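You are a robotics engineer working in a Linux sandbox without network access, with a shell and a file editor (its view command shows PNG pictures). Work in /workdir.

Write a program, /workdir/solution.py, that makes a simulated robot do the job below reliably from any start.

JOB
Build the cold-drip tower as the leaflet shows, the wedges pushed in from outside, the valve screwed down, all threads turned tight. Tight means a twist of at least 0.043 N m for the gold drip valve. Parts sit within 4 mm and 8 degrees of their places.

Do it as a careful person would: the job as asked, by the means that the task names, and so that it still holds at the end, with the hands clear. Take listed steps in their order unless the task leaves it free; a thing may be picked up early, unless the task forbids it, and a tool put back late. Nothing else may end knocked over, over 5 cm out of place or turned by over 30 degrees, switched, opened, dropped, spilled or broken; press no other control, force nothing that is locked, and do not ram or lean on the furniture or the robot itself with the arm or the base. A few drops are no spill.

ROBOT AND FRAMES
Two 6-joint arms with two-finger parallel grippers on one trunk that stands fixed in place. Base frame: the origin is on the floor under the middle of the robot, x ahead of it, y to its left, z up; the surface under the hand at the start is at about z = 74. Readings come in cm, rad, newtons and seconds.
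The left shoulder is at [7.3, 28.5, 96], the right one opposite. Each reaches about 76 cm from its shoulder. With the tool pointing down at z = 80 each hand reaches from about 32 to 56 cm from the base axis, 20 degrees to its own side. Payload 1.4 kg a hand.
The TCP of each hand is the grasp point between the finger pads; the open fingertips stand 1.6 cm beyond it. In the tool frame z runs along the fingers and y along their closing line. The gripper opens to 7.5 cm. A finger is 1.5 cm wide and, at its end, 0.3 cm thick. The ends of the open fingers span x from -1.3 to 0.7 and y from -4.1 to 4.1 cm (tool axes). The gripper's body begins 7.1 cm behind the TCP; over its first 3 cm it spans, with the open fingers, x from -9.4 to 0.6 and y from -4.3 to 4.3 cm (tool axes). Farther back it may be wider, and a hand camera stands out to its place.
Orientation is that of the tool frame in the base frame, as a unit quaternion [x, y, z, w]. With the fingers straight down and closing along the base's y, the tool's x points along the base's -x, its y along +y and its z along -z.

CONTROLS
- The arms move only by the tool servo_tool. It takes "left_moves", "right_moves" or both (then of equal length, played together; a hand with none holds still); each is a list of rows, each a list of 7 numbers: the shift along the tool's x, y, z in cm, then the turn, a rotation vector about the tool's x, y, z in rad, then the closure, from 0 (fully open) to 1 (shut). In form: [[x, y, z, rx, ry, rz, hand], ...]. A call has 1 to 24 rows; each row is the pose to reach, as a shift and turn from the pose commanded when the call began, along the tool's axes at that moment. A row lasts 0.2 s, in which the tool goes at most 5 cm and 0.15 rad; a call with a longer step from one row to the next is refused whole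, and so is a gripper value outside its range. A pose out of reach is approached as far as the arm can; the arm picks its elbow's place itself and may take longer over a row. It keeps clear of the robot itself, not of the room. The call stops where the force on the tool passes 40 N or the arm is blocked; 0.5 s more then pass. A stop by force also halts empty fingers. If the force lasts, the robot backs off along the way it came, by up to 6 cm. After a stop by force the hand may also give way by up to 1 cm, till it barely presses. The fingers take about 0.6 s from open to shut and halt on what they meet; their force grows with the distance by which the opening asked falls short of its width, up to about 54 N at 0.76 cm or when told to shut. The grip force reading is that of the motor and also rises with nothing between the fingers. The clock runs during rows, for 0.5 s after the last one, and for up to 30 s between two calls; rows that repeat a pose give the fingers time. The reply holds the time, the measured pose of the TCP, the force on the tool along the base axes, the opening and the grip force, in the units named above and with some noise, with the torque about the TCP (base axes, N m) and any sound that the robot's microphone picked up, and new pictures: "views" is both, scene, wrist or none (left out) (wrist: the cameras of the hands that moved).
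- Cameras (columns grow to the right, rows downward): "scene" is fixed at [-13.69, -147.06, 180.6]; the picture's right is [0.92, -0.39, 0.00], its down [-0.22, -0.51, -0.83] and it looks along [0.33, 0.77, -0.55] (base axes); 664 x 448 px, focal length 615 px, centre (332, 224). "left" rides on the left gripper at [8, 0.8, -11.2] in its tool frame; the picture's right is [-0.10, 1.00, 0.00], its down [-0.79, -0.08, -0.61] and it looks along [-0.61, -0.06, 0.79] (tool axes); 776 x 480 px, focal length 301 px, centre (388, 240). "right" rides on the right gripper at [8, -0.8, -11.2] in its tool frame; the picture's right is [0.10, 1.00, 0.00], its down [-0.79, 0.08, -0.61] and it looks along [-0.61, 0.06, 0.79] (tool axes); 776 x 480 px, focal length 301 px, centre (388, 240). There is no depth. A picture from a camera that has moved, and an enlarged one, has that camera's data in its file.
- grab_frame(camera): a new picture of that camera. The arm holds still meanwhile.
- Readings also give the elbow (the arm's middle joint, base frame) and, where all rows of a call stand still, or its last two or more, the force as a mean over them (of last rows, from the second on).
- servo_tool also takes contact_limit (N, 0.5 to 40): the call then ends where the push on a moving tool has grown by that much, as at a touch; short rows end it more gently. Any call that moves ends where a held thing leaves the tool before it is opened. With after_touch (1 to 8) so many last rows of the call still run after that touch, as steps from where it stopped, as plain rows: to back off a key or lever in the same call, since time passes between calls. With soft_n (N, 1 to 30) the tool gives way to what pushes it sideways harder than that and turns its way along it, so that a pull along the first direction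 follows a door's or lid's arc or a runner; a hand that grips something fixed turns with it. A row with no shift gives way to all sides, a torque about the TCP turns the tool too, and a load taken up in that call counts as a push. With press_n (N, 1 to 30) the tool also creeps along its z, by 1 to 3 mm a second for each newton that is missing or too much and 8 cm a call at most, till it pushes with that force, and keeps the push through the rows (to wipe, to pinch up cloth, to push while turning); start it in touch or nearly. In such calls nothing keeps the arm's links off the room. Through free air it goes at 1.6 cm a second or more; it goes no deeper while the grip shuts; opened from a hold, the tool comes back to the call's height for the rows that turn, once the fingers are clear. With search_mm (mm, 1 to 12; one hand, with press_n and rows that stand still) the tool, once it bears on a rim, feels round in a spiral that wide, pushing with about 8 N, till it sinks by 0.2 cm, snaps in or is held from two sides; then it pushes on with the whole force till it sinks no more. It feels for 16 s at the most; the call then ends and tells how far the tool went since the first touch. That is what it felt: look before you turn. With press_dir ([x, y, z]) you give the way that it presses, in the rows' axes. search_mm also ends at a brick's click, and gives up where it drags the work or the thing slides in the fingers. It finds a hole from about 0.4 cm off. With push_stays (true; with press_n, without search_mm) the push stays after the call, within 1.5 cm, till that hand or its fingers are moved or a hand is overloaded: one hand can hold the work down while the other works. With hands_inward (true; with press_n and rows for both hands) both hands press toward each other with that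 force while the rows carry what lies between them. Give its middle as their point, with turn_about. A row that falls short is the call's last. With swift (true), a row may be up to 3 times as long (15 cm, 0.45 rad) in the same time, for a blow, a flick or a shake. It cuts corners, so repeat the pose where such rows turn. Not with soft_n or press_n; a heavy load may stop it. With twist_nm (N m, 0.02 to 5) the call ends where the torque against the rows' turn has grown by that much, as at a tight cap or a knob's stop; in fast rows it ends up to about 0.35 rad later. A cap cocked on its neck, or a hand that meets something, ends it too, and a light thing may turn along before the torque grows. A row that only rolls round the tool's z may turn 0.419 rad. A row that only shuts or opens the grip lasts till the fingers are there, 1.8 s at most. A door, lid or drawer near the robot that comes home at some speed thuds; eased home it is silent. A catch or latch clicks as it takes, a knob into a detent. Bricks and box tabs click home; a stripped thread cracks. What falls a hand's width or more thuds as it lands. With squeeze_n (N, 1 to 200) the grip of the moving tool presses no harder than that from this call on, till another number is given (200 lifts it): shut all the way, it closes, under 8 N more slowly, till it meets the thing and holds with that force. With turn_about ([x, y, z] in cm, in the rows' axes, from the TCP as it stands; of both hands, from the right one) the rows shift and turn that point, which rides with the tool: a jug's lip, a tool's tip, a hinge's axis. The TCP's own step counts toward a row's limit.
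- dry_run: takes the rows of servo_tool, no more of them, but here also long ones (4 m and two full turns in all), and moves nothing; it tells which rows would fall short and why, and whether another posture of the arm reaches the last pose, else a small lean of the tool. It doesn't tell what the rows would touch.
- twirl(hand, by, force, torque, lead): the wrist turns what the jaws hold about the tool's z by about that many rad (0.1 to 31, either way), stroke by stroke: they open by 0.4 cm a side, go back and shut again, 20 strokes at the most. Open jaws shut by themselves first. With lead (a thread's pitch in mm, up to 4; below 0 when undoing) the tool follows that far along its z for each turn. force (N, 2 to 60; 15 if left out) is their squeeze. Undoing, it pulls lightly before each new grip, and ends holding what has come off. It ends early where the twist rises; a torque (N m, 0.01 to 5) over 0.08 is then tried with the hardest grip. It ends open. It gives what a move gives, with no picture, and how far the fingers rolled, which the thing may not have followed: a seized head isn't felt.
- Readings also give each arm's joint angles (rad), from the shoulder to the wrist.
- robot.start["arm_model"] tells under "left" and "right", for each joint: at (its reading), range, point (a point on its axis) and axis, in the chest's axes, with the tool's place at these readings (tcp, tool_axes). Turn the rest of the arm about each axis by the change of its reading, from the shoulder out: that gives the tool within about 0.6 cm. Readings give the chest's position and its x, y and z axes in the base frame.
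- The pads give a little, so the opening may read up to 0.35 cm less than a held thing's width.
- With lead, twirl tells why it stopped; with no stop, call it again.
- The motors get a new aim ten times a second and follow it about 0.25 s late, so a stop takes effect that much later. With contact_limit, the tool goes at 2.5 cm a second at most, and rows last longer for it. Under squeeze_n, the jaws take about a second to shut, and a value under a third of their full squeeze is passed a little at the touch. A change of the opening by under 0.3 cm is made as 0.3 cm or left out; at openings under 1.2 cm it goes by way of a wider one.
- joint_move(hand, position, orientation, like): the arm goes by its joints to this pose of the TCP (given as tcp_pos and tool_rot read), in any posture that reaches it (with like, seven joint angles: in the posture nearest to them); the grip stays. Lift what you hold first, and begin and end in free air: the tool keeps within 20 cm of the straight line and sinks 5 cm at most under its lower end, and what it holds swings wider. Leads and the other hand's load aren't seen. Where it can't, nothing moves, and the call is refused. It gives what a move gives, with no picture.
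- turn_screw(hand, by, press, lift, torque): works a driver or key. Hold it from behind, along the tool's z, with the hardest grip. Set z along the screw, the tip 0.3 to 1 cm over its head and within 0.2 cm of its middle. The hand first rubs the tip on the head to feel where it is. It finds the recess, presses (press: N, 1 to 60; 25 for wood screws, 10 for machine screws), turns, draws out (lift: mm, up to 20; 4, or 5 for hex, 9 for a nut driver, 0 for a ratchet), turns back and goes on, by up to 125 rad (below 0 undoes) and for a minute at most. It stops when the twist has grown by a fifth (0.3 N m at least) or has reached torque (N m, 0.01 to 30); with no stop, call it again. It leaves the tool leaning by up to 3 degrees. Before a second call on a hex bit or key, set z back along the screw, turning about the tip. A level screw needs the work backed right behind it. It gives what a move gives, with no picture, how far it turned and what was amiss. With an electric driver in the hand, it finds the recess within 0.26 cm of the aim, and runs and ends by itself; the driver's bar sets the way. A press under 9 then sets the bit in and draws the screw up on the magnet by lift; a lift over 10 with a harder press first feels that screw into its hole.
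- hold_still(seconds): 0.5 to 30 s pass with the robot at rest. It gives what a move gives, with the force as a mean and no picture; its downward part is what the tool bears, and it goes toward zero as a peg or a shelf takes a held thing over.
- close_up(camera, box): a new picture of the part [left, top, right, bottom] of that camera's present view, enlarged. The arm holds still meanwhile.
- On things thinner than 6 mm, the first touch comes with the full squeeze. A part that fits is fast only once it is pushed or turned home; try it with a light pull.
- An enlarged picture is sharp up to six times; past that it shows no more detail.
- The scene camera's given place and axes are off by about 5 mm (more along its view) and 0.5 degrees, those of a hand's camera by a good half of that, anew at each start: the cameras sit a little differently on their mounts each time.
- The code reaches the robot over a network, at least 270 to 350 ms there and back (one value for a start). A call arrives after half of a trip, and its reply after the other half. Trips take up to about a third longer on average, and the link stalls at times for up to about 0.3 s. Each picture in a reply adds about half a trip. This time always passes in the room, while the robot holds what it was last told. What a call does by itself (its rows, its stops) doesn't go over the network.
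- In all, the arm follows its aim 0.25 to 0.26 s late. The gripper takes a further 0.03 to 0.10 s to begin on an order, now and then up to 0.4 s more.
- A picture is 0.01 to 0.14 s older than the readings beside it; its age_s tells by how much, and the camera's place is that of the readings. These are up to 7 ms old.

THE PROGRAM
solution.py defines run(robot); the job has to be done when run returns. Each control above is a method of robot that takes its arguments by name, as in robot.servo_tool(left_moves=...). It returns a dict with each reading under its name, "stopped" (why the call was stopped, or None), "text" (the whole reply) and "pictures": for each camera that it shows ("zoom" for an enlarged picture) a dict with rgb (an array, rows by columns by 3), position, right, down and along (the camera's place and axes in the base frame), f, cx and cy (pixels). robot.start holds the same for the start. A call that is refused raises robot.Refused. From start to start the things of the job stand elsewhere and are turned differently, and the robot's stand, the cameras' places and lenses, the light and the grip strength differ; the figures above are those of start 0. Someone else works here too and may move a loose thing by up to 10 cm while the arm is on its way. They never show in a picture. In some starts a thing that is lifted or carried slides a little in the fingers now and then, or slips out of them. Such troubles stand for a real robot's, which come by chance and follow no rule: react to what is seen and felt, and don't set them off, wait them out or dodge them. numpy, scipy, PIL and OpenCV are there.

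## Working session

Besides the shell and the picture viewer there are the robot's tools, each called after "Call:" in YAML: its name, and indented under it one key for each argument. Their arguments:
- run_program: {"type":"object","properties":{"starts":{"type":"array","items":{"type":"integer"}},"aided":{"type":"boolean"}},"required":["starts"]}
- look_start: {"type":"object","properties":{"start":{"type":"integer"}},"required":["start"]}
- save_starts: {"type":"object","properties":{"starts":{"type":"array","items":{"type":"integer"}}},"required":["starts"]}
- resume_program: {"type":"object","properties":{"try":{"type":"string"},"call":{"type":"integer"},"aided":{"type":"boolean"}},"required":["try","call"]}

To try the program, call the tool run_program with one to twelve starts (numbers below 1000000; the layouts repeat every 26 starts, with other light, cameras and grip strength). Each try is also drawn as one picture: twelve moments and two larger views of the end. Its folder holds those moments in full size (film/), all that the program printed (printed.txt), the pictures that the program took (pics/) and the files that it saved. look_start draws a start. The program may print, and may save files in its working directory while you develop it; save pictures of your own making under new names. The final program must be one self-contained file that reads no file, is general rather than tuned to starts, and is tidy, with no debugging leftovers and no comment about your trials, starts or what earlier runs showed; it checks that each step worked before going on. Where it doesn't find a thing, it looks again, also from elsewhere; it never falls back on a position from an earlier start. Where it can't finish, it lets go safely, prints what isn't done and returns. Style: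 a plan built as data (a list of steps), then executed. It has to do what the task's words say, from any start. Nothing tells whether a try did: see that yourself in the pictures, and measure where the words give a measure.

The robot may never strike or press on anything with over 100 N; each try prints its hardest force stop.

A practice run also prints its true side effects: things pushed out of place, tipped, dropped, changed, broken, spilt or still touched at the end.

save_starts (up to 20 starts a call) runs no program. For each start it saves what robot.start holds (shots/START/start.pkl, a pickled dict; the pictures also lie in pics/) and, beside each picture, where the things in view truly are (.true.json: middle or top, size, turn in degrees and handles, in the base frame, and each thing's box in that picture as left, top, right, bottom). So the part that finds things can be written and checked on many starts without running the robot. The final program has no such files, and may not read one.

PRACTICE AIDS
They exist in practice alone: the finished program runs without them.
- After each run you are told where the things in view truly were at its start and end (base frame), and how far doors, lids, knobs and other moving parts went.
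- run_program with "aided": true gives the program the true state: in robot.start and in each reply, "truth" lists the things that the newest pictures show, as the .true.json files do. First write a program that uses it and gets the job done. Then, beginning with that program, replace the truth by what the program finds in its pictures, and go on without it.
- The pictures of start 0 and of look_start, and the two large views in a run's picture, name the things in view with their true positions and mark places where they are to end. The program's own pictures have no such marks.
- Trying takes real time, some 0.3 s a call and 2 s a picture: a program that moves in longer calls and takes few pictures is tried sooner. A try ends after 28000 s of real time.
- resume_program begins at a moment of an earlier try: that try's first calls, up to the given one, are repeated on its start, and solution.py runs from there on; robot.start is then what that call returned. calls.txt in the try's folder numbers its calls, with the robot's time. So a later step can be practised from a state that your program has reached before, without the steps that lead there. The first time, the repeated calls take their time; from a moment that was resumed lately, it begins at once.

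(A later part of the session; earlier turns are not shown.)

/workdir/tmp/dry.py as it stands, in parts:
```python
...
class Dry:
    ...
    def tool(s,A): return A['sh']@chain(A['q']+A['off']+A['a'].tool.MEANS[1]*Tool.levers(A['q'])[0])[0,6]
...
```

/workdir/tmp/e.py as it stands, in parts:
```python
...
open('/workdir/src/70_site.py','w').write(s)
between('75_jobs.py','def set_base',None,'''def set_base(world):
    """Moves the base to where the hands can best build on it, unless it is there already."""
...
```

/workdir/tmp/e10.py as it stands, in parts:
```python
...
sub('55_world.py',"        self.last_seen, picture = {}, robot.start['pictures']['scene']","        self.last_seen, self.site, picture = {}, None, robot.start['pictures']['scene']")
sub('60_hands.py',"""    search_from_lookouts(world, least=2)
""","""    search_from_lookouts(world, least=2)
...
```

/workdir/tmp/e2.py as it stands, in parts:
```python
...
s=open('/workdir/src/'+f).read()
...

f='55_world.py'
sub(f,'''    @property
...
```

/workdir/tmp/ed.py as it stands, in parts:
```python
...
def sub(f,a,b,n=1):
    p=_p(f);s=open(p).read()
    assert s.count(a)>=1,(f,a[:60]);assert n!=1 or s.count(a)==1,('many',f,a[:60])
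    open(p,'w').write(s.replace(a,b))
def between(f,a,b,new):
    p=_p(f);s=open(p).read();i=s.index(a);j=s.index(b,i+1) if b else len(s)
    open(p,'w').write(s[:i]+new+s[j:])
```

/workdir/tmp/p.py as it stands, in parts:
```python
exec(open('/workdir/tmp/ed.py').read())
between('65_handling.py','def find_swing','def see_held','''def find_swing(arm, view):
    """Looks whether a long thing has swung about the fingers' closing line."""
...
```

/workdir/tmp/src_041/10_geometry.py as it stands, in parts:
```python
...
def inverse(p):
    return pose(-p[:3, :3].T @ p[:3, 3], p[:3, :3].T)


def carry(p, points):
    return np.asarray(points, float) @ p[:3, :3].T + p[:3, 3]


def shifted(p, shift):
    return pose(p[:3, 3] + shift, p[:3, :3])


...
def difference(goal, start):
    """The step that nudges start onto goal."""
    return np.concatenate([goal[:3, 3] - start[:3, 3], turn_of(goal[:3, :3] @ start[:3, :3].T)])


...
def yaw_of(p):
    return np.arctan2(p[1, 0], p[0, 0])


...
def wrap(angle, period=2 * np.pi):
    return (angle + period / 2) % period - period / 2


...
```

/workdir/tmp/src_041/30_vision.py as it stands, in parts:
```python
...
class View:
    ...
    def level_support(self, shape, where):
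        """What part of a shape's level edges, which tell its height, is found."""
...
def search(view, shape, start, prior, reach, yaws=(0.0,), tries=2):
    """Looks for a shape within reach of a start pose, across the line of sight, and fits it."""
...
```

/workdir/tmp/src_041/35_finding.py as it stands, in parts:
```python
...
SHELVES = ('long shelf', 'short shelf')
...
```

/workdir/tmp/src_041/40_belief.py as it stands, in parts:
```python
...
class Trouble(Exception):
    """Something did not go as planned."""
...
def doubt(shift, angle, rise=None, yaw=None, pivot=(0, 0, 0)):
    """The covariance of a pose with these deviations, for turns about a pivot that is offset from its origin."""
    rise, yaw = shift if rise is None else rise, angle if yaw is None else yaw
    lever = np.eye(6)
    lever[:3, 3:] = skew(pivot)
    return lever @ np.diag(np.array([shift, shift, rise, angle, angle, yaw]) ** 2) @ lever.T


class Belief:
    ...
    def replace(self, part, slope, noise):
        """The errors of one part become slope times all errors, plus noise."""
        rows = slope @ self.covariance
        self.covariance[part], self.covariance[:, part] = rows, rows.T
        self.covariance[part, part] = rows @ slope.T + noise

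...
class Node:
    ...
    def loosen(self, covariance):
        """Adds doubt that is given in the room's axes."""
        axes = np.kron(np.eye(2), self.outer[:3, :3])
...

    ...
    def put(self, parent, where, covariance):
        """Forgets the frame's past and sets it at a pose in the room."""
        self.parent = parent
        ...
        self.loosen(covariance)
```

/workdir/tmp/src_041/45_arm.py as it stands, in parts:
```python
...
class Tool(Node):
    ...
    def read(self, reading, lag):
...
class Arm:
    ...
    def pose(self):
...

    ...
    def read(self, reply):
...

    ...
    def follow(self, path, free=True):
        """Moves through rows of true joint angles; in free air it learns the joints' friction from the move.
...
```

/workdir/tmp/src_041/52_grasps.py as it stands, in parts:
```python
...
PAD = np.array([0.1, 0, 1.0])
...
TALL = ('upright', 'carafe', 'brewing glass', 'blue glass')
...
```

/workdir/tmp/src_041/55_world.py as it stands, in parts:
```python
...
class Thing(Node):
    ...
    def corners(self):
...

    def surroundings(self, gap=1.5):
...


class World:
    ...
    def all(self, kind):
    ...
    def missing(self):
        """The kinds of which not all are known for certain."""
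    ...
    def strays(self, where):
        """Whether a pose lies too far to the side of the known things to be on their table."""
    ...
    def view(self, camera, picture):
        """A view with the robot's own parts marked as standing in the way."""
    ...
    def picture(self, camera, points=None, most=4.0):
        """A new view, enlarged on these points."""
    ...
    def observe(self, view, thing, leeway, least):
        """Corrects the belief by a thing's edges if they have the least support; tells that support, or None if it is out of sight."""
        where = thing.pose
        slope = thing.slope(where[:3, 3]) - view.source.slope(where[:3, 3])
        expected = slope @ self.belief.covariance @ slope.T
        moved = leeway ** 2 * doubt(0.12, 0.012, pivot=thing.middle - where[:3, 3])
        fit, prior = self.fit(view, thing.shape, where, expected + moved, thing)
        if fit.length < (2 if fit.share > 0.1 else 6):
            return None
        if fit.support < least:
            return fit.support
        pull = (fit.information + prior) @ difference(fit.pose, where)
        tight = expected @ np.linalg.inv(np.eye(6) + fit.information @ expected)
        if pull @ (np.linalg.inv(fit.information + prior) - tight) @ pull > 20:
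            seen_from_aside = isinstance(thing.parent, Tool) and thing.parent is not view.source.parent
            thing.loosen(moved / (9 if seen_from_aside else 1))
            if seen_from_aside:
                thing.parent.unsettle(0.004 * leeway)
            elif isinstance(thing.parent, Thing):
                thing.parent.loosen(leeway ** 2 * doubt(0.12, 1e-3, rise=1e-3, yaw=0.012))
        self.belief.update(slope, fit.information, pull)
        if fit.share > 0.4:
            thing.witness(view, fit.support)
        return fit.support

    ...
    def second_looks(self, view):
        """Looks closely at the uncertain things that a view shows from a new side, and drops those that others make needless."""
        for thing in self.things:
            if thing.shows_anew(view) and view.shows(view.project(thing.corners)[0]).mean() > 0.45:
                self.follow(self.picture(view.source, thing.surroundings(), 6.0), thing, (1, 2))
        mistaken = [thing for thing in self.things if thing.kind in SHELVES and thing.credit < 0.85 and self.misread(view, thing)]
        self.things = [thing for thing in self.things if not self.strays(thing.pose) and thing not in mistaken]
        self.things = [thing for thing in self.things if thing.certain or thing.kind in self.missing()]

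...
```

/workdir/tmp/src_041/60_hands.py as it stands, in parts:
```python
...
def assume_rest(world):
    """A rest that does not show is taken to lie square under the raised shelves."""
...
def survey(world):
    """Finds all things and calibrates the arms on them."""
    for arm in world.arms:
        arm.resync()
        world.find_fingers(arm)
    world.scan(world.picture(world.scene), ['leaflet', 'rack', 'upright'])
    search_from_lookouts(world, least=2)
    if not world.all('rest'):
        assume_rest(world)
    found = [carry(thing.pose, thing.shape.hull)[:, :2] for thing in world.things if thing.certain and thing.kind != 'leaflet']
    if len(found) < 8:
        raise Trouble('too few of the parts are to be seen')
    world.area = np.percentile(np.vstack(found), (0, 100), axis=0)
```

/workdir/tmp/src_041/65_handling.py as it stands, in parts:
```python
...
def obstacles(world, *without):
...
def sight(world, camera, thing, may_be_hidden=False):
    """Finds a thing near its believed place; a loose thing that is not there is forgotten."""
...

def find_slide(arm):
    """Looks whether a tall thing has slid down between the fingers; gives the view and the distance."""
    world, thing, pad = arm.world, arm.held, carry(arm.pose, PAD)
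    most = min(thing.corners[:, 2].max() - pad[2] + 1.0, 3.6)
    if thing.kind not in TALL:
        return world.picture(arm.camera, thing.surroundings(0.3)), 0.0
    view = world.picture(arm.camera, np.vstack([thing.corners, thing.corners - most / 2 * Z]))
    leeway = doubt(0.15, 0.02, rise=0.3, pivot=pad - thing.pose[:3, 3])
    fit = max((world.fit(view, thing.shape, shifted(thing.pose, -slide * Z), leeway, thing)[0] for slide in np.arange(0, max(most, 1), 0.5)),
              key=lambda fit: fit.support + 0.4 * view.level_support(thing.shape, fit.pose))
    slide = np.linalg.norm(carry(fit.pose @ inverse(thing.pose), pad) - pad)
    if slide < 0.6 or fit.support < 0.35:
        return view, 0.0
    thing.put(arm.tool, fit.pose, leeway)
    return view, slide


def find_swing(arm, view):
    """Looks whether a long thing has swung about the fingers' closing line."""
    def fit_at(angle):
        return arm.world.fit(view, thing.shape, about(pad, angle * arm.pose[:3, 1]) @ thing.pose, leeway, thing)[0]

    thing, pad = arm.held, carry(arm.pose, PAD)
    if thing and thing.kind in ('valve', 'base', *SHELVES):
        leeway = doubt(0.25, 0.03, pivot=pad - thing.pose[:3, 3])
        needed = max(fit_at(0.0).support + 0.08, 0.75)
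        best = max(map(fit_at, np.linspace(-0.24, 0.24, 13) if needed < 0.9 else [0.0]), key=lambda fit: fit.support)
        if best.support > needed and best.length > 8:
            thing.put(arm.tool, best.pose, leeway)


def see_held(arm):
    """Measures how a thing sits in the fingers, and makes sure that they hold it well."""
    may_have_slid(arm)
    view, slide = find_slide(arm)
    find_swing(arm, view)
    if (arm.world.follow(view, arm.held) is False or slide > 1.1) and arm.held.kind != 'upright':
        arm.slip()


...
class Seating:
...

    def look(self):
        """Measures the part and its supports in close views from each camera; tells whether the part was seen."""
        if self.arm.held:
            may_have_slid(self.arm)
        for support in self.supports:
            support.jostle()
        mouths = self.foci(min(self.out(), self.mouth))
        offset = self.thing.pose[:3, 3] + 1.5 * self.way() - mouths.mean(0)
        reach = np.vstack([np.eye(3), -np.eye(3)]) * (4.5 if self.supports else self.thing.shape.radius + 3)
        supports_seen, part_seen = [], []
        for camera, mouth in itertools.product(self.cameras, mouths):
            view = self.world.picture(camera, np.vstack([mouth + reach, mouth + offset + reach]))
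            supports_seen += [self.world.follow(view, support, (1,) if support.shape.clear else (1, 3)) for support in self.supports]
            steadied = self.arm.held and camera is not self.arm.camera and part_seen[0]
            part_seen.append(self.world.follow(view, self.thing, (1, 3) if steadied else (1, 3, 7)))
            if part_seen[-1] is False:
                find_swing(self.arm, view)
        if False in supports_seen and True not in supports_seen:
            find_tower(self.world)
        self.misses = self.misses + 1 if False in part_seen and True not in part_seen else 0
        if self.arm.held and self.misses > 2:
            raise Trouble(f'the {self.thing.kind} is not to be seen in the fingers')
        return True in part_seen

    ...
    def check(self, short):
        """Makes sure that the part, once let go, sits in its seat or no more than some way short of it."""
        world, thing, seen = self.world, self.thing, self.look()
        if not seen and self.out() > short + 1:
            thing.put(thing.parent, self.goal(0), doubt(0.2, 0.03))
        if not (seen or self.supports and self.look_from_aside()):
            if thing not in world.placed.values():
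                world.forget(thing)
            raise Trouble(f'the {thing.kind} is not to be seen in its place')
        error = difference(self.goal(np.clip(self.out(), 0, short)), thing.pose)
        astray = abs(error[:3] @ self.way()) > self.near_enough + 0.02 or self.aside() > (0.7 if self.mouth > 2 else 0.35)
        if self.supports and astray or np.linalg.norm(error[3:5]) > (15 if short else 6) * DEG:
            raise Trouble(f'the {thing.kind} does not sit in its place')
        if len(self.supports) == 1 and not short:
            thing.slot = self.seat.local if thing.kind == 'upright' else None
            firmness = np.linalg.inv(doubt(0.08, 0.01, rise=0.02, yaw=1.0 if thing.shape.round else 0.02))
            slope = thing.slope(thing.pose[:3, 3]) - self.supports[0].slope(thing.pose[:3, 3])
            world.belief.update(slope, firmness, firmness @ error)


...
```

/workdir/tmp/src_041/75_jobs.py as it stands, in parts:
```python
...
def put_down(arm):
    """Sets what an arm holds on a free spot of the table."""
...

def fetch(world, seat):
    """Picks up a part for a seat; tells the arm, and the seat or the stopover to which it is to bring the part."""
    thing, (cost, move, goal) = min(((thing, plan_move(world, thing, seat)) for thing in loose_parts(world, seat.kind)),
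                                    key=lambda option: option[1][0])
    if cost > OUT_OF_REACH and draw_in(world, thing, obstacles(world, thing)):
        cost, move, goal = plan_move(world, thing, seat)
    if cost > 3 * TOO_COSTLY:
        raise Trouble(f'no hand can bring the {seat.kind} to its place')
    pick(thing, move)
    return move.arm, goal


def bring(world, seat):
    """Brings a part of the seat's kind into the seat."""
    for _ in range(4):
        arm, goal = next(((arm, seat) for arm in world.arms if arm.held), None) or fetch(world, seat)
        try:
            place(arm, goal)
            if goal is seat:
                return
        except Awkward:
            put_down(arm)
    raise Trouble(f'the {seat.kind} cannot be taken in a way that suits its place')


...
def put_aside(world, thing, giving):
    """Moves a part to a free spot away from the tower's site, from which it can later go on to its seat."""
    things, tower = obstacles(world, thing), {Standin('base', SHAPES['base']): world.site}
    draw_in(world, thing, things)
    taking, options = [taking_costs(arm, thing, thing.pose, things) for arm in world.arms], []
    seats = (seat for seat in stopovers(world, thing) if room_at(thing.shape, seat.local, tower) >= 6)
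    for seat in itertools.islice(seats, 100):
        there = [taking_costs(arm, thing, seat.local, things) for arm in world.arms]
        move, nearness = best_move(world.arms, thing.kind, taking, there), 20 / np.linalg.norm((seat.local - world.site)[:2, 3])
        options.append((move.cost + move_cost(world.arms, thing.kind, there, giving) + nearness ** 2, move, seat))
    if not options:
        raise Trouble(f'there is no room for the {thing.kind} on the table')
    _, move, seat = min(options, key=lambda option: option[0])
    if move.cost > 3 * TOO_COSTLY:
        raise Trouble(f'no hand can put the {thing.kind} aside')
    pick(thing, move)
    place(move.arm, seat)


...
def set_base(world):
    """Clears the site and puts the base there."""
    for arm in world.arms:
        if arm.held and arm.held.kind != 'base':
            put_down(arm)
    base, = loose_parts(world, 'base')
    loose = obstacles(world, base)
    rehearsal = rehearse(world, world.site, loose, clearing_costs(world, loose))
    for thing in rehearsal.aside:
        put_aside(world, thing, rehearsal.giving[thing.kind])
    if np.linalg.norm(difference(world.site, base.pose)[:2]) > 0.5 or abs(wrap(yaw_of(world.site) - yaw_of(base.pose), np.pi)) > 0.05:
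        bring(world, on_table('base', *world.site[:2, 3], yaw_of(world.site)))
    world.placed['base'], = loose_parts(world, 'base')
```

```bash
cd /workdir && cat > tmp/q50.py <<'EOF'
import re,glob,collections,numpy as np
R=collections.defaultdict(list)
for d in sorted(glob.glob('/workdir/runs/03[589]_*')+glob.glob('/workdir/runs/04*')):
    if d[-11:] in('041_start22','041_start23'): continue
    for l in open(d+'/log.txt'):
        m=re.search(r'steer ([lr]) (\w{3})',l)
        if m and m[2]!='too':
            T=re.findall(r'%s:%s(\d+)'%('r' if m[1]=='l' else 'l',m[2]),l)
            if T: R[m[2]].append(int(T[-1]))
for k,v in R.items(): print(k,len(v),np.percentile(v,(0,1,5,25,50)).round())
EOF
python3 tmp/q50.py; sed -n 1,131p src/35_finding.py; grep -n "^KINDS" -A25 src/20_shapes.py | head -5
```

```text
upr 623 [55. 64. 69. 86. 91.]
dis 170 [61. 64. 71. 77. 82.]
car 227 [43. 45. 61. 72. 81.]
col 309 [32. 37. 45. 59. 67.]
sho 614 [14. 33. 67. 82. 88.]
bre 158 [19. 27. 39. 44. 48.]
bas 278 [41. 41. 43. 49. 54.]
spr 145 [66. 67. 70. 76. 79.]
lon 265 [52. 69. 77. 83. 89.]
wed 720 [12. 34. 56. 68. 75.]
blu 151 [17. 20. 22. 49. 55.]
lid 155 [50. 54. 57. 65. 68.]
val 407 [15. 18. 22. 38. 86.]


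# ---------------------------------------------------------------- finding things on the table

Kind = namedtuple('Kind', 'count stuff turns')
Kind.__doc__ = "How many there are, what they look made of, and how often they look the same in a full turn."
KINDS = {
    'leaflet': Kind(1, 'paper', 1), 'base': Kind(1, 'wood', 2), 'long shelf': Kind(1, 'wood', 2),
    'short shelf': Kind(1, 'wood', 2), 'rack': Kind(1, 'warm', 2), 'upright': Kind(2, 'wood', 2),
    'stand': Kind(1, 'warm', 4), 'blue glass': Kind(1, 'blue', 0), 'dish': Kind(1, 'gold', 0), 'lid': Kind(1, 'wood', 0),
    'rest': Kind(1, 'warm', 2), 'valve': Kind(1, 'warm', 1), 'wedge': Kind(2, 'warm', 1), 'collar': Kind(1, 'white', 0),
    'spreader': Kind(1, 'white', 0), 'basket': Kind(1, 'steel', 0), 'brewing glass': Kind(1, 'glass', 0),
    'carafe': Kind(1, 'glass', 0),
}
SHELVES = ('long shelf', 'short shelf')
LOOK_ALIKE = (SHELVES, ('lid', 'dish', 'basket', 'collar', 'spreader', 'brewing glass', 'carafe'))
TABLE_LOW, TABLE_HIGH = np.array([15, -80]), np.array([88, 66])
RACK_PITCH, KNOB = 9.0, 8.2
WHITE_MIDDLES = {'collar': 1.1, 'spreader': 2.0}
LEAST_SUPPORT = {'base': 0.65, 'long shelf': 0.68, 'short shelf': 0.68, 'rack': 0.6, 'blue glass': 0.42, 'brewing glass': 0.42, 'carafe': 0.42,
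                 'basket': 0.5, 'wedge': 0.5, 'valve': 0.5, 'spreader': 0.5}


def resting(kind, x, y, yaw):
    """The pose of a thing that lies in its usual way with its middle over a spot."""
    lean, height = {'valve': (84 * DEG, 0.48), 'leaflet': (0.55, 0), 'upright': (0, 0.4),
                    'short shelf': (0, 0.7), 'long shelf': (0, 0.7)}.get(kind, (0, 0))
    rotation = turn(Z * yaw) @ turn(Y * lean)
    return pose((*((x, y) - (rotation @ SHAPES[kind].middle)[:2]), TABLE + height), rotation)


def resting_doubt(kind, where, shift=1.0, yaw=0.2):
    """How far a thing that rests on the table may be from its usual pose."""
    rise, lean = {'valve': (0.04, 0.07), 'leaflet': (1.5, 0.05), 'upright': (0.03, 0.006), 'short shelf': (0.6, 0.1),
                  'long shelf': (0.6, 0.1)}.get(kind, (0.01, 0.002))
    pivot = where[:3, :3] @ (KNOB * Z if kind == 'valve' else SHAPES[kind].middle * (1, 1, 0))
    return doubt(shift, lean, rise, yaw if KINDS[kind].turns else 1e-3, pivot)


def readings(kind, where):
    """A pose, and for a wedge the three others that its head alone would allow."""
    return [about(carry(where, -X), Z * quarter * np.pi / 2) @ where for quarter in range(4 if kind == 'wedge' else 1)]


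def ramp(values, low, high):
    return np.clip((values - low) / (high - low), 0, 1)


def stuffs(view):
    """For each kind of stuff, how much each pixel of the halved picture looks like it, judged against the table."""
    if 'stuffs' not in view.levels:
        red, green, blue = cv2.split(2 * np.log(view.level(2)))
        light, warmth = (red + green + blue) / 3, red - blue
        bare = (np.abs(warmth) < 0.22) & (view.mask[::2, ::2] == 0)
        bare &= light > np.percentile(np.append(light[bare], 0), 70) - 0.5
        for width in (0.1, 0.06, 0.04):
            sums = cv2.resize(np.dstack([light, warmth, 0 * light + 1]) * (bare[..., None] + np.float32(1e-4)), None, fx=0.125,
                              fy=0.125, interpolation=cv2.INTER_AREA)
            sums = cv2.resize(cv2.GaussianBlur(sums, (0, 0), width * sums.shape[1]), light.shape[::-1])
            lighter, warmer = light - sums[..., 0] / sums[..., 2], warmth - sums[..., 1] / sums[..., 2]
            bare &= (np.abs(lighter) < 2.5 * width) & (np.abs(warmer) < 0.04 + width / 2)
        warm, cold = ramp(warmer, 0.05, 0.2), ramp(-warmer, 0.06, 0.2)
        plain = 1 - np.maximum(ramp(warmer, 0.12, 0.25), cold)
        view.levels['stuffs'] = {
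            'table': plain * (1 - warm) * ramp(lighter, -0.45, -0.25) * ramp(lighter, 0.25, 0.12), 'warm': warm, 'blue': cold,
            'wood': np.maximum(warm, ramp(-lighter, 0.15, 0.4) * ramp(warmer, -0.03, 0.05)) * ramp(lighter, 0.05, -0.1),
            'gold': np.maximum(ramp(warmer, 0.3, 0.7), ramp(lighter, 0.1, 0.25)), 'white': plain * ramp(lighter, 0.03, 0.12),
            'steel': plain * ramp(np.abs(lighter), 0.08, 0.25), 'paper': 0 * cold + 1,
            'glass': plain * ramp(-lighter, 0.02, 0.08) * ramp(lighter, -0.7, -0.4)}
    return view.levels['stuffs']


def patches(view, shape, where, most=70):
    """Points, level with a thing's middle, that show inside its outline and in a ring around it."""
    middle = carry(where, shape.middle)
    lens = {'rgb': np.zeros((64, 64, 3)), 'cx': 32.5, 'cy': 32.5}
    ray = middle - view.camera[:3, 3]
    lens['f'] = 30 * np.linalg.norm(ray) / (shape.radius + 1.3)
    sketch = View(lens, pose(view.camera[:3, 3], turn(swing(Z, unit(ray)))))
    for piece in shape.pieces:
        sketch.cover(carry(where, piece), sketch.mask)
    sketch.mask[:3], sketch.mask[32, 32] = 0, 1
    away = cv2.distanceTransform(1 - sketch.mask, cv2.DIST_L2, 3) * (shape.radius + 1.3) / 30
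    found = [np.argwhere(part)[:, ::-1] for part in (away == 0, (away > 0.25) & (away < 1.3))]
    return [sketch.on_level(pixels[np.linspace(0, len(pixels) - 1, most).astype(int)], middle[2]) for pixels in found]


def sampled(view, stuff, points, taken, unknown):
    """How much the picture looks like a stuff at these points."""
    pixels = view.project(points)[0]
    columns, rows = np.moveaxis(np.clip(pixels, 0, view.size - 1).astype(int), -1, 0)
    known = (np.abs(pixels - view.size / 2) < view.size / 2).all(-1) & (taken[rows, columns] == 0)
    return np.where(known, stuffs(view)[stuff][rows // 2, columns // 2], unknown)


def likeness(view, kind, where, shifts, taken):
    """For each shift of a thing's pose, how much its inside looks like its stuff, and its surroundings like the table."""
    inside, around = (points + shifts[:, None] for points in patches(view, SHAPES[kind], where))
    return sampled(view, KINDS[kind].stuff, inside, taken, 0.35).mean(1), sampled(view, 'table', around, taken, 0.5).mean(1)


def sightings(view, kind, taken, most=4):
    """The likeliest poses of a thing in a view, by its outline and colour; taken marks what is explained already."""
    shape, (_, stuff, turns) = SHAPES[kind], KINDS[kind]
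    lying = resting(kind, 0, 0, 0)
    width, length = np.sort(np.abs(lying[:2, :3]) @ (shape.high - shape.low))
    step = {'rest': 0.6, 'valve': 0.4}.get(kind, np.clip(width / 7, 0.35, 1.0) if turns else 0.4)
    yaws = np.linspace(0, 2 * np.pi / turns, int(1.3 * length / step / turns), endpoint=False) if turns else [0.0]
    yaws = np.arange(-3, 4) * 0.05 if kind == 'leaflet' else yaws
    xs, ys = np.mgrid[TABLE_LOW[0]:TABLE_HIGH[0]:step, TABLE_LOW[1]:TABLE_HIGH[1]:step]
    spots = np.dstack([xs, ys, np.full(xs.shape, carry(lying, shape.middle)[2])])
    depth, window = view.project(spots)[1], (int(width / step) | 1,) * 2
    filled = cv2.blur(sampled(view, stuff, spots, taken, 0), window)
    around = cv2.blur(sampled(view, 'table', spots, taken, 0.4), np.multiply(window, 3))
    spots = spots[(filled > (0.12 if kind == 'rest' else 0.3)) & (around > (0.45 if width < 3 else 0.2))
                  & (depth > 8) & (depth < view.focal * width / 5)]
    cells, found = np.floor(unit(spots - view.camera[:3, 3])[:, :2] * 3.5), [np.zeros((0, 4))]
    for cell in np.unique(cells, axis=0):
        there = spots[(cells == cell).all(1)]
        starts, shifts = [resting(kind, *there.mean(0)[:2], yaw) for yaw in yaws], there - there.mean(0)
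        scores = np.array([np.prod(likeness(view, kind, start, shifts, taken), 0) for start in starts])
        if len(yaws) < 8 and turns < 2:
            scale = 2 ** int(np.clip(np.log2(0.9 * step * view.focal / view.project(there.mean(0))[1]), 0, 3))
            scores = np.sqrt(scores) * [1.4 * match(view, shape, start, shifts, scale) for start in starts]
        found.append(np.column_stack([scores.max(0), there[:, :2], np.take(yaws, scores.argmax(0))]))
    found, result = np.vstack(found), []
    while len(found) and len(result) < most and found[:, 0].max() > 0.25:
        best = found[found[:, 0].argmax()]
        result.append(resting(kind, *best[1:]))
        found = found[np.linalg.norm(found[:, 1:3] - best[1:3], axis=1) > max(width, length / 3) * 0.8]
    return result
```

```bash
cd /workdir && cat src/80_fasteners.py src/70_site.py
```

```text
# ---------------------------------------------------------------- the wedges and the valve

KNOB_SQUEEZE, KNOB_PUSH = 20, 10
PITCH, TIGHT = 0.1, 0.043


def press_wedge(world, name):
    """Squeezes a wedge home between one finger on its head and the other behind the upright."""
    wedge, seat = world.placed[name], SEATS[name]
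    costs = np.array([clamping_costs(arm, seat_pose(seat, world.poses()), obstacles(world, wedge)) for arm in world.arms])
    side, number = np.unravel_index(costs.argmin(), costs.shape)
    arm, clamp = world.arms[side], CLAMPS[number]
    seating = Seating(arm, wedge, seat)
    out = max(seating.out(), 0)
    opening = min(clamp.width + 2 * out + 1.4, FULL_OPENING)
    reach_for(arm, wedge, clamp._replace(tool=shifted(clamp.tool, out * X)), opening)
    arm.grip(0.0, 40)
    wedge.local = wedge.local @ pose(np.clip(out + clamp.width - arm.opening, 0, out) * X)
    wedge.loosen(doubt(0.2, 0.03))
    arm.grip(opening)
    back_away(arm)
    seating.check(0.0)
    if seating.out() > 0.15:
        raise Trouble('the wedge is not home')


def see_to_wedge(world, name):
    """Looks whether a wedge is still home, and presses it back if it has worked loose."""
    wedge = world.placed[name]
    seating = Seating(min(world.arms, key=lambda arm: np.linalg.norm(arm.nominal_shoulder[:3, 3] - wedge.middle)), wedge, SEATS[name])
    wedge.loosen(doubt(0.1, 0.02))
    if not seating.look_from_aside() or seating.out() > 0.15:
        press_wedge(world, name)


def screw_down(world):
    """Turns the valve, stroke by stroke, until it sinks no more and the twist has grown.

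    The hand pushes down as it turns, so that the glass holds in its shelf until the twist is well over what is due."""
    valve, lid = world.placed['valve'], world.placed['lid']
    _, arm, grasp, span = best_stroke(world.arms, valve.pose, obstacles(world, valve, lid))

    def look():
        view = world.picture(arm.camera, np.vstack([lid.surroundings(1.0), carry(valve.pose, 10 * Z)]))
        if not all([world.follow(view, lid, lenience=0.15), world.follow(view, valve)]):
            raise Trouble('the valve is not to be seen')
        return (inverse(lid.pose @ SEATS['valve'].local) @ valve.pose)[2, 3]

    def stroke():
        knob = carry(valve.pose, KNOB * Z)
        close_on(arm, valve, grasp, KNOB_SQUEEZE)
        try:
            arm.bear_down(KNOB_PUSH)
            angle = -arm.circle(knob, -span, free=False)
            twists.append(arm.twist)
        finally:
            arm.bear_down(0.0)
        arm.grip(KNOB_OPENING)
        arm.circle(knob, angle, rise=0.5)
        world.placed['base'].loosen(doubt(0.1, 1e-3, rise=1e-3, yaw=0.01))
        valve.loosen(doubt(0.05, 0.01))
        look()
        steer(arm, arm.tool, lambda: valve.pose @ grasp.tool, look, tolerances(0.25, 0.15, 0.03, 0.05), 3)
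        return angle

    reach_for(arm, valve, grasp, KNOB_OPENING)
    heights, twists, idle = [look()], [], 0
    while idle < 6 and len(twists) * span < 14 * np.pi:
        due = PITCH * stroke() / (2 * np.pi)
        heights.append(look())
        idle = idle + 1 if heights[-2] - heights[-1] < 0.6 * due else 0
        grown = min(twists[-2:]) - np.median(twists[:-idle - 1] or twists)
        if idle and heights[-1] < 0.0 and (grown > 1.3 * TIGHT or idle > 2):
            return back_away(arm)
    raise Trouble('the valve does not run down its thread')


# ---------------------------------------------------------------- choosing where to build

Standin = namedtuple('Standin', 'name shape')
Rehearsal = namedtuple('Rehearsal', 'cost aside giving')
Rehearsal.__doc__ = "What building at a site costs, the parts to put aside first, and each kind's costs at its seat."
STOPOVER_COST = 2.5
NEAREST_X, SITE_GAP = 19.0, 1.5
HARDEST_FIRST = ('first wedge', 'second wedge', 'short shelf', 'long shelf', 'valve', 'lid')


def room_at(shape, where, things):
    """The gap between a shape at a pose and the nearest of some things."""
    back = inverse(where)
    return min([shape.distance(carry(back @ there, thing.shape.hull)).min() for thing, there in things.items()
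                if np.linalg.norm(carry(back @ there, thing.shape.middle) - shape.middle) < shape.radius + thing.shape.radius + 6] + [6.0])


def move_cost(arms, kind, taking, giving):
    """The cost of bringing a part, directly or by way of the table."""
    detour = np.min(taking) + np.min(giving) + STOPOVER_COST if kind != 'upright' else np.inf
    return min(best_move(arms, kind, taking, giving).cost, detour)


def movable(thing):
    """Whether a thing is a part that lies flat on the table and may be put aside."""
    return thing.kind in GRASPS and thing.kind not in ('upright', 'valve') and thing.pose[2, 3] < TABLE + 0.3


def clearing_costs(world, loose):
    """What it costs to put each movable part aside before the building begins."""
    return {thing: min(np.min([taking_costs(arm, thing, where, obstacles(world, thing)) for arm in world.arms]), 40) + STOPOVER_COST + 1
            for thing, where in loose.items() if movable(thing)}


def remoteness(x, y):
    """How far a spot lies from the middle of the area in which both hands work best."""
    return np.hypot((x - 33) / 6, (y + 6) / 11)


def rehearse(world, site, loose, clearing, limit=np.inf):
    """Goes through the building at a site among the loose things in thought, until the cost passes a limit."""
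    aside = [thing for thing in clearing if room_at(SHAPES['base'], site, {thing: loose[thing]}) < SITE_GAP]
    total, poses, rooms, givings = remoteness(*site[:2, 3]) ** 2 + sum(clearing[thing] for thing in aside), {'base': site}, {}, {}
    things = {**{thing: where for thing, where in loose.items() if thing not in aside}, Standin('base', SHAPES['base']): site}
    for name, seat in SEATS.items():
        part = next((thing for thing in things if thing in loose and thing.kind == seat.kind), None)
        things = {thing: where for thing, where in things.items() if thing is not part}
        rooms[name], poses[name] = (part, things), seat_pose(seat, poses)
        things = {**things, Standin(name, SHAPES[seat.kind]): poses[name]}
    for name in sorted(SEATS, key=lambda name: name not in HARDEST_FIRST):
        part, things = rooms[name]
        giving = givings[SEATS[name].kind] = [giving_costs(arm, SEATS[name], poses, things) for arm in world.arms]
        cost = np.min(giving)
        total += 20 * (cost > TOO_COSTLY)
        if part and cost < TOO_COSTLY:
            early = clearing.get(part, np.inf) + cost
            cost = move_cost(world.arms, part.kind, [taking_costs(arm, part, part.pose, things) for arm in world.arms], giving)
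            cost += 4 * (cost > TOO_COSTLY)
            aside += [part] * bool(early < min(cost, 30) - 1)
            cost = min(cost, early)
        total += min(cost, 30)
        if total > limit:
            return Rehearsal(np.inf, aside, givings)
    for name in ('first wedge', 'second wedge'):
        total += min(np.min([clamping_costs(arm, poses[name], rooms[name][1]) for arm in world.arms]), 20)
    return Rehearsal(total + best_stroke(world.arms, poses['valve'], rooms['lid'][1])[0], aside, givings)


def sites(world, loose):
    """Poses for the base, each unlike those before it; first the handy ones that have room around them and need little clearing."""
    spots, half = np.array(list(itertools.product(np.arange(25, 53, 1.5), np.arange(-39, 31, 1.5)))), SHAPES['base'].high[:2]
    options = []
    for yaw in np.arange(0, 180, 10) * DEG:
        axes = turn(Z * yaw)[:2, :2]
        corners = spots[:, None] + SHAPES['base'].corners[:, :2] @ axes.T
        ranks = remoteness(*spots.T) + 0.3 * abs(np.cos(yaw)) + 99 * ~(world.within(corners, 0.7) & (corners[..., 0].min(1) > NEAREST_X))
        for thing, where in loose.items():
            points = carry(where, thing.shape.hull)
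            gaps = np.linalg.norm(np.maximum(np.abs((spots @ axes)[:, None] - points[:, :2] @ axes) - half, 0), axis=2)
            crowding = 0.3 * np.exp(-np.maximum(gaps - 0.6 * np.minimum(points[:, 2] - TABLE, 8), 0).min(1) / 2.5)
            ranks += np.where(gaps.min(1) < SITE_GAP, 0.8 if movable(thing) else 99, crowding)
        options += [(rank, *spot, yaw) for rank, spot in zip(ranks, spots) if rank < 99]
    chosen = np.zeros((0, 3))
    for _, *site in sorted(options):
        if (np.hypot(np.linalg.norm(chosen[:, :2] - site[:2], axis=1) / 4, wrap(chosen[:, 2] - site[2], np.pi) / 0.3) > 1).all():
            chosen = np.vstack([chosen, site])
            yield flat_pose(*site)
```

```bash
cd /workdir && cat > tmp/e1.py <<'EOF'
exec(open('/workdir/tmp/ed.py').read())
sub('55_world.py','''        """Corrects the belief by a thing's edges if they have the least support; tells that support, or None if it is out of sight."""
''','''        """Corrects the belief by a thing's edges if they have the least support.

        Tells that support, or None if the thing is out of sight or shows too little for how much its place is in doubt."""
''')
sub('55_world.py','''            return fit.support
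        pull =''','''            return fit.support
        spread = np.sqrt(np.trace(expected[:3, :3]))
        if spread > 2.5 and (fit.support - 0.4) * fit.length < 2 * spread:
            return None
        pull =''')
sub('55_world.py','''        self.things = [thing for thing in self.things if not self.strays(thing.pose) and thing not in mistaken]''',
'''        mistaken += [b for a, b in itertools.combinations(self.things, 2) if a.kind == b.kind and np.linalg.norm(a.middle - b.middle) < 1.5]
        self.things = [thing for thing in self.things if not self.strays(thing.pose) and thing not in mistaken]''')
sub('60_hands.py',"['leaflet', 'rack', 'upright'])","['leaflet', 'base', *SHELVES, 'rack', 'upright'])")
sub('60_hands.py','''    if not world.all('rest'):
        assume_rest(world)
    found = [carry(thing.pose, thing.shape.hull)[:, :2] for thing in world.things if thing.certain and thing.kind != 'leaflet']
    if len(found) < 8:
        raise Trouble('too few of the parts are to be seen')
''','''    if len(world.missing()) > 3:
        world.things = [thing for thing in world.things if thing.certain or thing.kind in ('rack', 'upright') and thing.credit > 0.8]
        for arm in world.arms:
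            arm.tool.start_over()
        raise Trouble('the cameras do not agree on where the parts are')
    if not world.all('rest'):
        assume_rest(world)
    found = [carry(thing.pose, thing.shape.hull)[:, :2] for thing in world.things if thing.certain and thing.kind != 'leaflet']
''')
between('65_handling.py','def find_slide(arm):','def find_swing(','''def view_held(arm):
    """A close view of what a hand holds, with room for a tall thing's having slid down."""
    thing = arm.held
    return arm.world.picture(arm.camera, np.vstack([thing.surroundings(0.3), thing.corners - 1.8 * (thing.kind in TALL) * Z]))


def find_slide(arm, view):
    """Looks whether a tall thing hangs lower or higher between the fingers than believed; tells by how much."""
    def merit(fit):
        return fit.support + 0.4 * view.level_support(thing.shape, fit.pose)

    thing, pad = arm.held, carry(arm.pose, PAD)
    if thing.kind not in TALL:
        return 0.0
    so_far = max(pad[2] - carry(thing.pose @ arm.hold.tool, PAD)[2], 0)
    most = np.clip(thing.corners[:, 2].max() - pad[2] + 1.0, 1.0, 3.6)
    leeway = doubt(0.15, 0.02, rise=0.3, pivot=pad - thing.pose[:3, 3])
    fit = max((arm.world.fit(view, thing.shape, shifted(thing.pose, -slide * Z), leeway, thing)[0]
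               for slide in np.arange(-round(2 * so_far) / 2, most, 0.5)), key=merit)
    slide = np.linalg.norm(carry(fit.pose @ inverse(thing.pose), pad) - pad)
    if slide < 0.6 or fit.support < 0.35 or merit(fit) < 1.17 and not thing.shape.clear:
        return 0.0
    thing.put(arm.tool, fit.pose, leeway)
    return slide


''')
sub('65_handling.py','''    if thing and thing.kind in ('valve', 'base', *SHELVES):''','''    if thing.kind in ('valve', 'base', *SHELVES):''')
sub('65_handling.py','''    view, slide = find_slide(arm)
''','''    view = view_held(arm)
    slide = find_slide(arm, view)
''')
sub('65_handling.py','''    find_slide(arm)
''','''    find_slide(arm, view_held(arm))
''')
sub('65_handling.py','''            steadied = self.arm.held and camera is not self.arm.camera and part_seen[0]
            part_seen.append(self.world.follow(view, self.thing, (1, 3) if steadied else (1, 3, 7)))
            if part_seen[-1] is False:
                find_swing(self.arm, view)
''','''            part_seen.append(self.follow_part(view, steadied=self.arm.held and camera is not self.arm.camera and part_seen[0]))
''')
sub('65_handling.py','''        self.misses = self.misses + 1 if False in part_seen and True not in part_seen else 0
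        if self.arm.held and self.misses > 2:
''','''        lost, unconfirmed = (False in seen and True not in seen for seen in (part_seen, part_seen[-len(mouths):]))
        self.misses = self.misses + 1 + lost if lost or unconfirmed else 0
        if self.arm.held and self.misses > 4:
''')
sub('65_handling.py','''    def look(self):
        """Measures the part and its''','''    def follow_part(self, view, steadied):
        """Observes the part; one that is not where it should be may have swung or slid in the fingers."""
        upright = self.thing.kind == 'upright'
        seen = self.world.follow(view, self.thing, (1, 3) if steadied else (1, 3, 7), lenience=-0.08 if steadied and upright else 0.0)
        if seen is False and self.arm.held:
            (find_slide if upright else find_swing)(self.arm, view)
        return seen

    def look(self):
        """Measures the part and its''')
sub('65_handling.py',"world, thing, seen = self.world, self.thing, self.look()\n","world, thing, seen = self.world, self.thing, self.look() and not self.misses\n")
sub('75_jobs.py','''    if np.linalg.norm(difference(world.site, base.pose)[:2]) > 0.5 or abs(wrap(yaw_of(world.site) - yaw_of(base.pose), np.pi)) > 0.05:
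''','''    turned = abs(wrap(yaw_of(world.site) - yaw_of(base.pose), np.pi))
    if base.parent or turned > 0.05 or np.linalg.norm(difference(world.site, base.pose)[:2]) > 0.5:
''')
EOF
python3 tmp/e1.py; sed -n 38,56p src/45_arm.py; sed -n 80,100p src/45_arm.py; awk '$1>=200' runs/041_start20/log.txt | grep -vE "steer|searched" | cut -c1-120 | head -32
```

```text
                      + balls(0.7, np.linspace(-1, 6.5, 8), [0], [-12.3])
                      + balls(2.0, [8.4], [0], [-12.0]))
LINK_BALLS = {1: np.array(balls(4.2, [0], [0], np.linspace(0, 26.4, 6))),
              2: np.array(balls(3.8, np.linspace(4, 24.5, 6), [0], [6.0])),
              3: np.array(balls(3.6, [0], [0], [-3.0]) + balls(2.2, [4.8], [0], [-3.4]) + balls(2.0, [5.2, 8.1], [-1.2, 1.2], [-8.6, -6.1]))}


class Tool(Node):
    """The tool's frame.  The true joint angles differ from the read ones by an offset, by sag under the hand's weight,
    by play on the side the motor pulls to, and by a slack and a drift that fade over small and over large moves."""
    MEANS = np.array([[0] * 6, [0, 0, 0, 1e-3, 0, 0], [2.7e-3, 1e-3, 1e-3, 1e-3, 2.5e-3, 2.5e-3], [0] * 6, [0] * 6], float)
    DEVIATIONS = np.array([[0.02, 0.03, 0.03, 0.06, 0.04, 0.06], [1e-6, 3e-4, 3e-4, 8e-4, 1e-3, 1e-3], [1e-3] * 6,
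                           [1.5e-3, 1.5e-3, 1.5e-3, 2.5e-3, 2.5e-3, 2.5e-3], [1.5e-3] * 6])

    def __init__(self, belief, shoulder, reading):
        super().__init__(belief, shoulder, None, np.diag(self.DEVIATIONS.ravel() ** 2))
        self.errors, self.reading = self.MEANS.copy(), reading
        self.read(reading, np.zeros(6))

    def correct(self, step):
        self.errors += step.reshape(5, 6)
        self.joints = self.reading + (self.errors * self.causes).sum(0)
        self.frames = chain(self.joints)[0]
        self.local = self.frames[6]

    def own_slope(self, point):
        return np.tile(jacobian(self.outer @ self.frames, point), 5) * self.causes.ravel()

    def readings_for(self, joints):
        """What the motors will read at these true joint angles, play aside."""
        return joints - self.errors[0] - self.errors[1] * self.levers(joints) - self.errors[4]


class Arm:
    """One arm with its hand and camera.  It is steered by joint angles, with friction made up for."""
    ROW_TIME, MOST_ROWS = 0.2, 24
    SCATTER = 0.002
    DRAG = np.array([(-6, -3, -9, -11.5, -12.5, -12), (6, -4, 3, 11.5, 12.5, 12)]) * 1e-3
    DRAG_PER_LEVER = np.array([0, 0.55, 0.35, 0.4, 0.5, 0]) * 1e-3
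    STIFFNESS = np.array([8000, 8000, 8000, 1000, 1000, 1000])
 202  322.3   check [-1.  -2.2 -0.6 -1.9  6.5 -5.4]  l:bas90
 202  322.3 TROUBLE no hand can bring the upright to its place
 205  331.4 TROUBLE no hand can bring the upright to its place
 207  336.7 TROUBLE no hand can bring the upright to its place
 208  339.9 TROUBLE no hand can bring the upright to its place
 208  339.9 TROUBLE no hand can bring the upright to its place
 208  339.9 TROUBLE no hand can bring the upright to its place
 209  341.7 SNAP first upright cpu 177
 209  341.7 STEP clear the left hand
 211  347.9 SNAP clear the left hand cpu 178
 211  347.9 STEP clear the right hand
 213  354.0 SNAP clear the right hand cpu 178
```

```bash
cd /workdir && cat > tmp/e2.py <<'EOF'
exec(open('/workdir/tmp/ed.py').read())
sub('45_arm.py','''    def correct(self, step):
        self.errors +=''','''    def start_over(self):
        """Forgets what was learnt about the joints and the shoulder."""
        self.belief.replace(self.part, np.zeros((30, len(self.belief.covariance))), np.diag(self.DEVIATIONS.ravel() ** 2))
        self.correct((self.MEANS - self.errors).ravel())
        self.parent.loosen(doubt(1.0, 0.01))

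    def correct(self, step):
        self.errors +=''')
sub('75_jobs.py','''    for _ in range(4):
        arm, goal =''','''    free_hands(world, seat.kind)
    for _ in range(4):
        arm, goal =''')
sub('75_jobs.py','''def fetch(world, seat):''','''def free_hands(world, kind):
    """Sets down whatever the hands hold that is not of a kind."""
    for arm in world.arms:
        if arm.held and arm.held.kind != kind:
            put_down(arm)


def fetch(world, seat):''')
sub('75_jobs.py','''    for arm in world.arms:
        if arm.held and arm.held.kind != 'base':
            put_down(arm)
    base,''','''    free_hands(world, 'base')
    base,''')
sub('75_jobs.py','''    things, tower = obstacles(world, thing), {''','''    free_hands(world, None)
    things, tower = obstacles(world, thing), {''')
EOF
python3 tmp/e2.py; ./build.sh exp/h.py; cat src/50_planning.py | sed -n 1,75p; grep -n "'rest'" src/20_shapes.py; grep -n "shelf" src/20_shapes.py; python3 - <<'EOF'
from PIL import Image
a=[Image.open('/workdir/shots/%d/pics/000_scene.png'%n) for n in (21,24,22)]
W=Image.new('RGB',(664*2,448*2))
for i,x in enumerate(a): W.paste(x,(664*(i%2),448*(i//2)))
W.save('/workdir/tmp/v.png')
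EOF
```

```text
# ---------------------------------------------------------------- keeping clear

DECK = Shape([box(-25, 16.5, 43, 78.6, 88.0)], lines=box_lines(-25, 16.5, 43, 78.6, 88.0))
TRUNK = Shape([*DECK.boxes, box(-25, 11, 43, 70, 79), box(-25, 7, 7, 70, 170)], lines=box_lines(-25, 16.5, 43, 70, 170))
SHOULDER_ROOM, TRUNK_GUARD, CRUISING_HEIGHT = 8.5, 0.5, 9.0
JOINT_LEVERS = np.array([45, 45, 45, 30, 22, 16])


class Space:
    """The room as one arm meets it, with a given opening and load; things maps each obstacle to its pose."""

    def __init__(self, arm, things, opening=None, load=None, other=None):
        self.arm, self.opening, self.load = arm, opening, load
        self.solids = [(thing.shape, inverse(where)) for thing, where in things.items()]
        self.other = other.balls(other.joints, load=load_of(other)) if other else None

    def clearance(self, joints, enough=3.0, wary=False):
        """The least distance to anything for each row of joint angles, told up to enough.

        A wary count makes less of the distances of what is not steered by sight: all but the fingertips and the load."""
        centres, radii = self.arm.balls(joints, self.opening, self.load)
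        gaps = np.minimum(centres[..., 2] - TABLE - radii, enough)
        hand = slice(len(radii) - sum(map(len, LINK_BALLS.values())))
        own = np.linalg.norm(centres[:, hand, :2] - self.arm.tool.outer[:2, 3], axis=2) - SHOULDER_ROOM - radii[hand]
        gaps[:, hand] = np.minimum(gaps[:, hand], np.minimum(own, self.from_guard(joints, centres[:, hand]) - radii[hand]))
        low, high = centres.min((0, 1)), centres.max((0, 1))
        for shape, back in self.solids + [(TRUNK, np.eye(4))]:
            middle = back[:3, :3].T @ (shape.middle - back[:3, 3])
            if np.linalg.norm(middle - np.clip(middle, low, high)) > shape.radius + enough + 4:
                continue
            local = centres @ back[:3, :3].T + back[:3, 3]
            near = np.maximum(shape.low - local, local - shape.high).max(2) < enough + radii
            gaps[near] = np.minimum(gaps[near], shape.distance(local[near]) - np.broadcast_to(radii, near.shape)[near])
        if self.other:
            for centre, radius in zip(*coarse(self.other[0][0], self.other[1])):
                gaps = np.minimum(gaps, np.linalg.norm(centres - centre, axis=2) - radii - radius - 1.5)
        return (gaps * np.where(wary & (radii > 0.45), 0.6, 1.0)).min(1)

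    def from_guard(self, joints, points):
        """How far rows of points of the hand are from the zone about the trunk that the robot, going by its readings, keeps out of."""
        arm, result, near = self.arm, np.full(points.shape[:2], np.inf), (points[..., 0] < 25) & (points[..., 2] < 97)
        rows = near.any(1)
        if rows.any():
            joints = np.reshape(joints, (-1, 6))[rows]
            as_read = arm.nominal_shoulder @ chain(arm.tool.readings_for(joints))[:, 6] @ np.linalg.inv(arm.tool.outer @ chain(joints)[:, 6])
            points = points[rows] @ as_read[:, :3, :3].swapaxes(1, 2) + as_read[:, None, :3, 3]
            result[near] = TRUNK.distance(points[near[rows]]) - TRUNK_GUARD
        return result

    def height(self, joints):
        """How far the lowest point is above the table, for each row of joint angles."""
        centres, radii = self.arm.balls(joints, self.opening, self.load)
        return (centres[..., 2] - radii).min(1) - TABLE

    def passable(self, a, b, clear):
        """Whether all postures on the straight way between two are clear."""
        path = np.linspace(a, b, 3 + int(np.abs(b - a) @ JOINT_LEVERS / 2.0))
        return clear(path[::4]) and clear(path)

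    def route(self, goal, widening):
        """Postures to pass on a way to the goal that keeps clear of what is known, and above what may not be.

        The room that it keeps grows, from what there is at its ends, at the rate of widening."""
        start = self.arm.joints
        ends = np.array([start, goal])
        room, height = self.clearance(ends) - 0.15, self.height(ends) - 0.3

        def clear(path):
            away = np.linalg.norm((path[:, None] - ends) * JOINT_LEVERS, axis=2)
            return ((self.height(path) >= np.minimum((height + 0.2 * np.maximum(away - 8, 0)).min(1), CRUISING_HEIGHT)).all()
                    and (self.clearance(path) >= np.minimum((room + widening * np.maximum(away - 3, 0)).min(1), 2.2)).all())

        if self.passable(start, goal, clear):
207:    'rest': shelf_rest(),
171:def shelf_rest():
191:    'short shelf': board(9.0, 2.9, 1.2, 1.865, 0, 2.18, 0),
192:    'long shelf': board(10.5, 2.9, 1.2, 1.165, 0, 2.18, 0),
207:    'rest': shelf_rest(),
```

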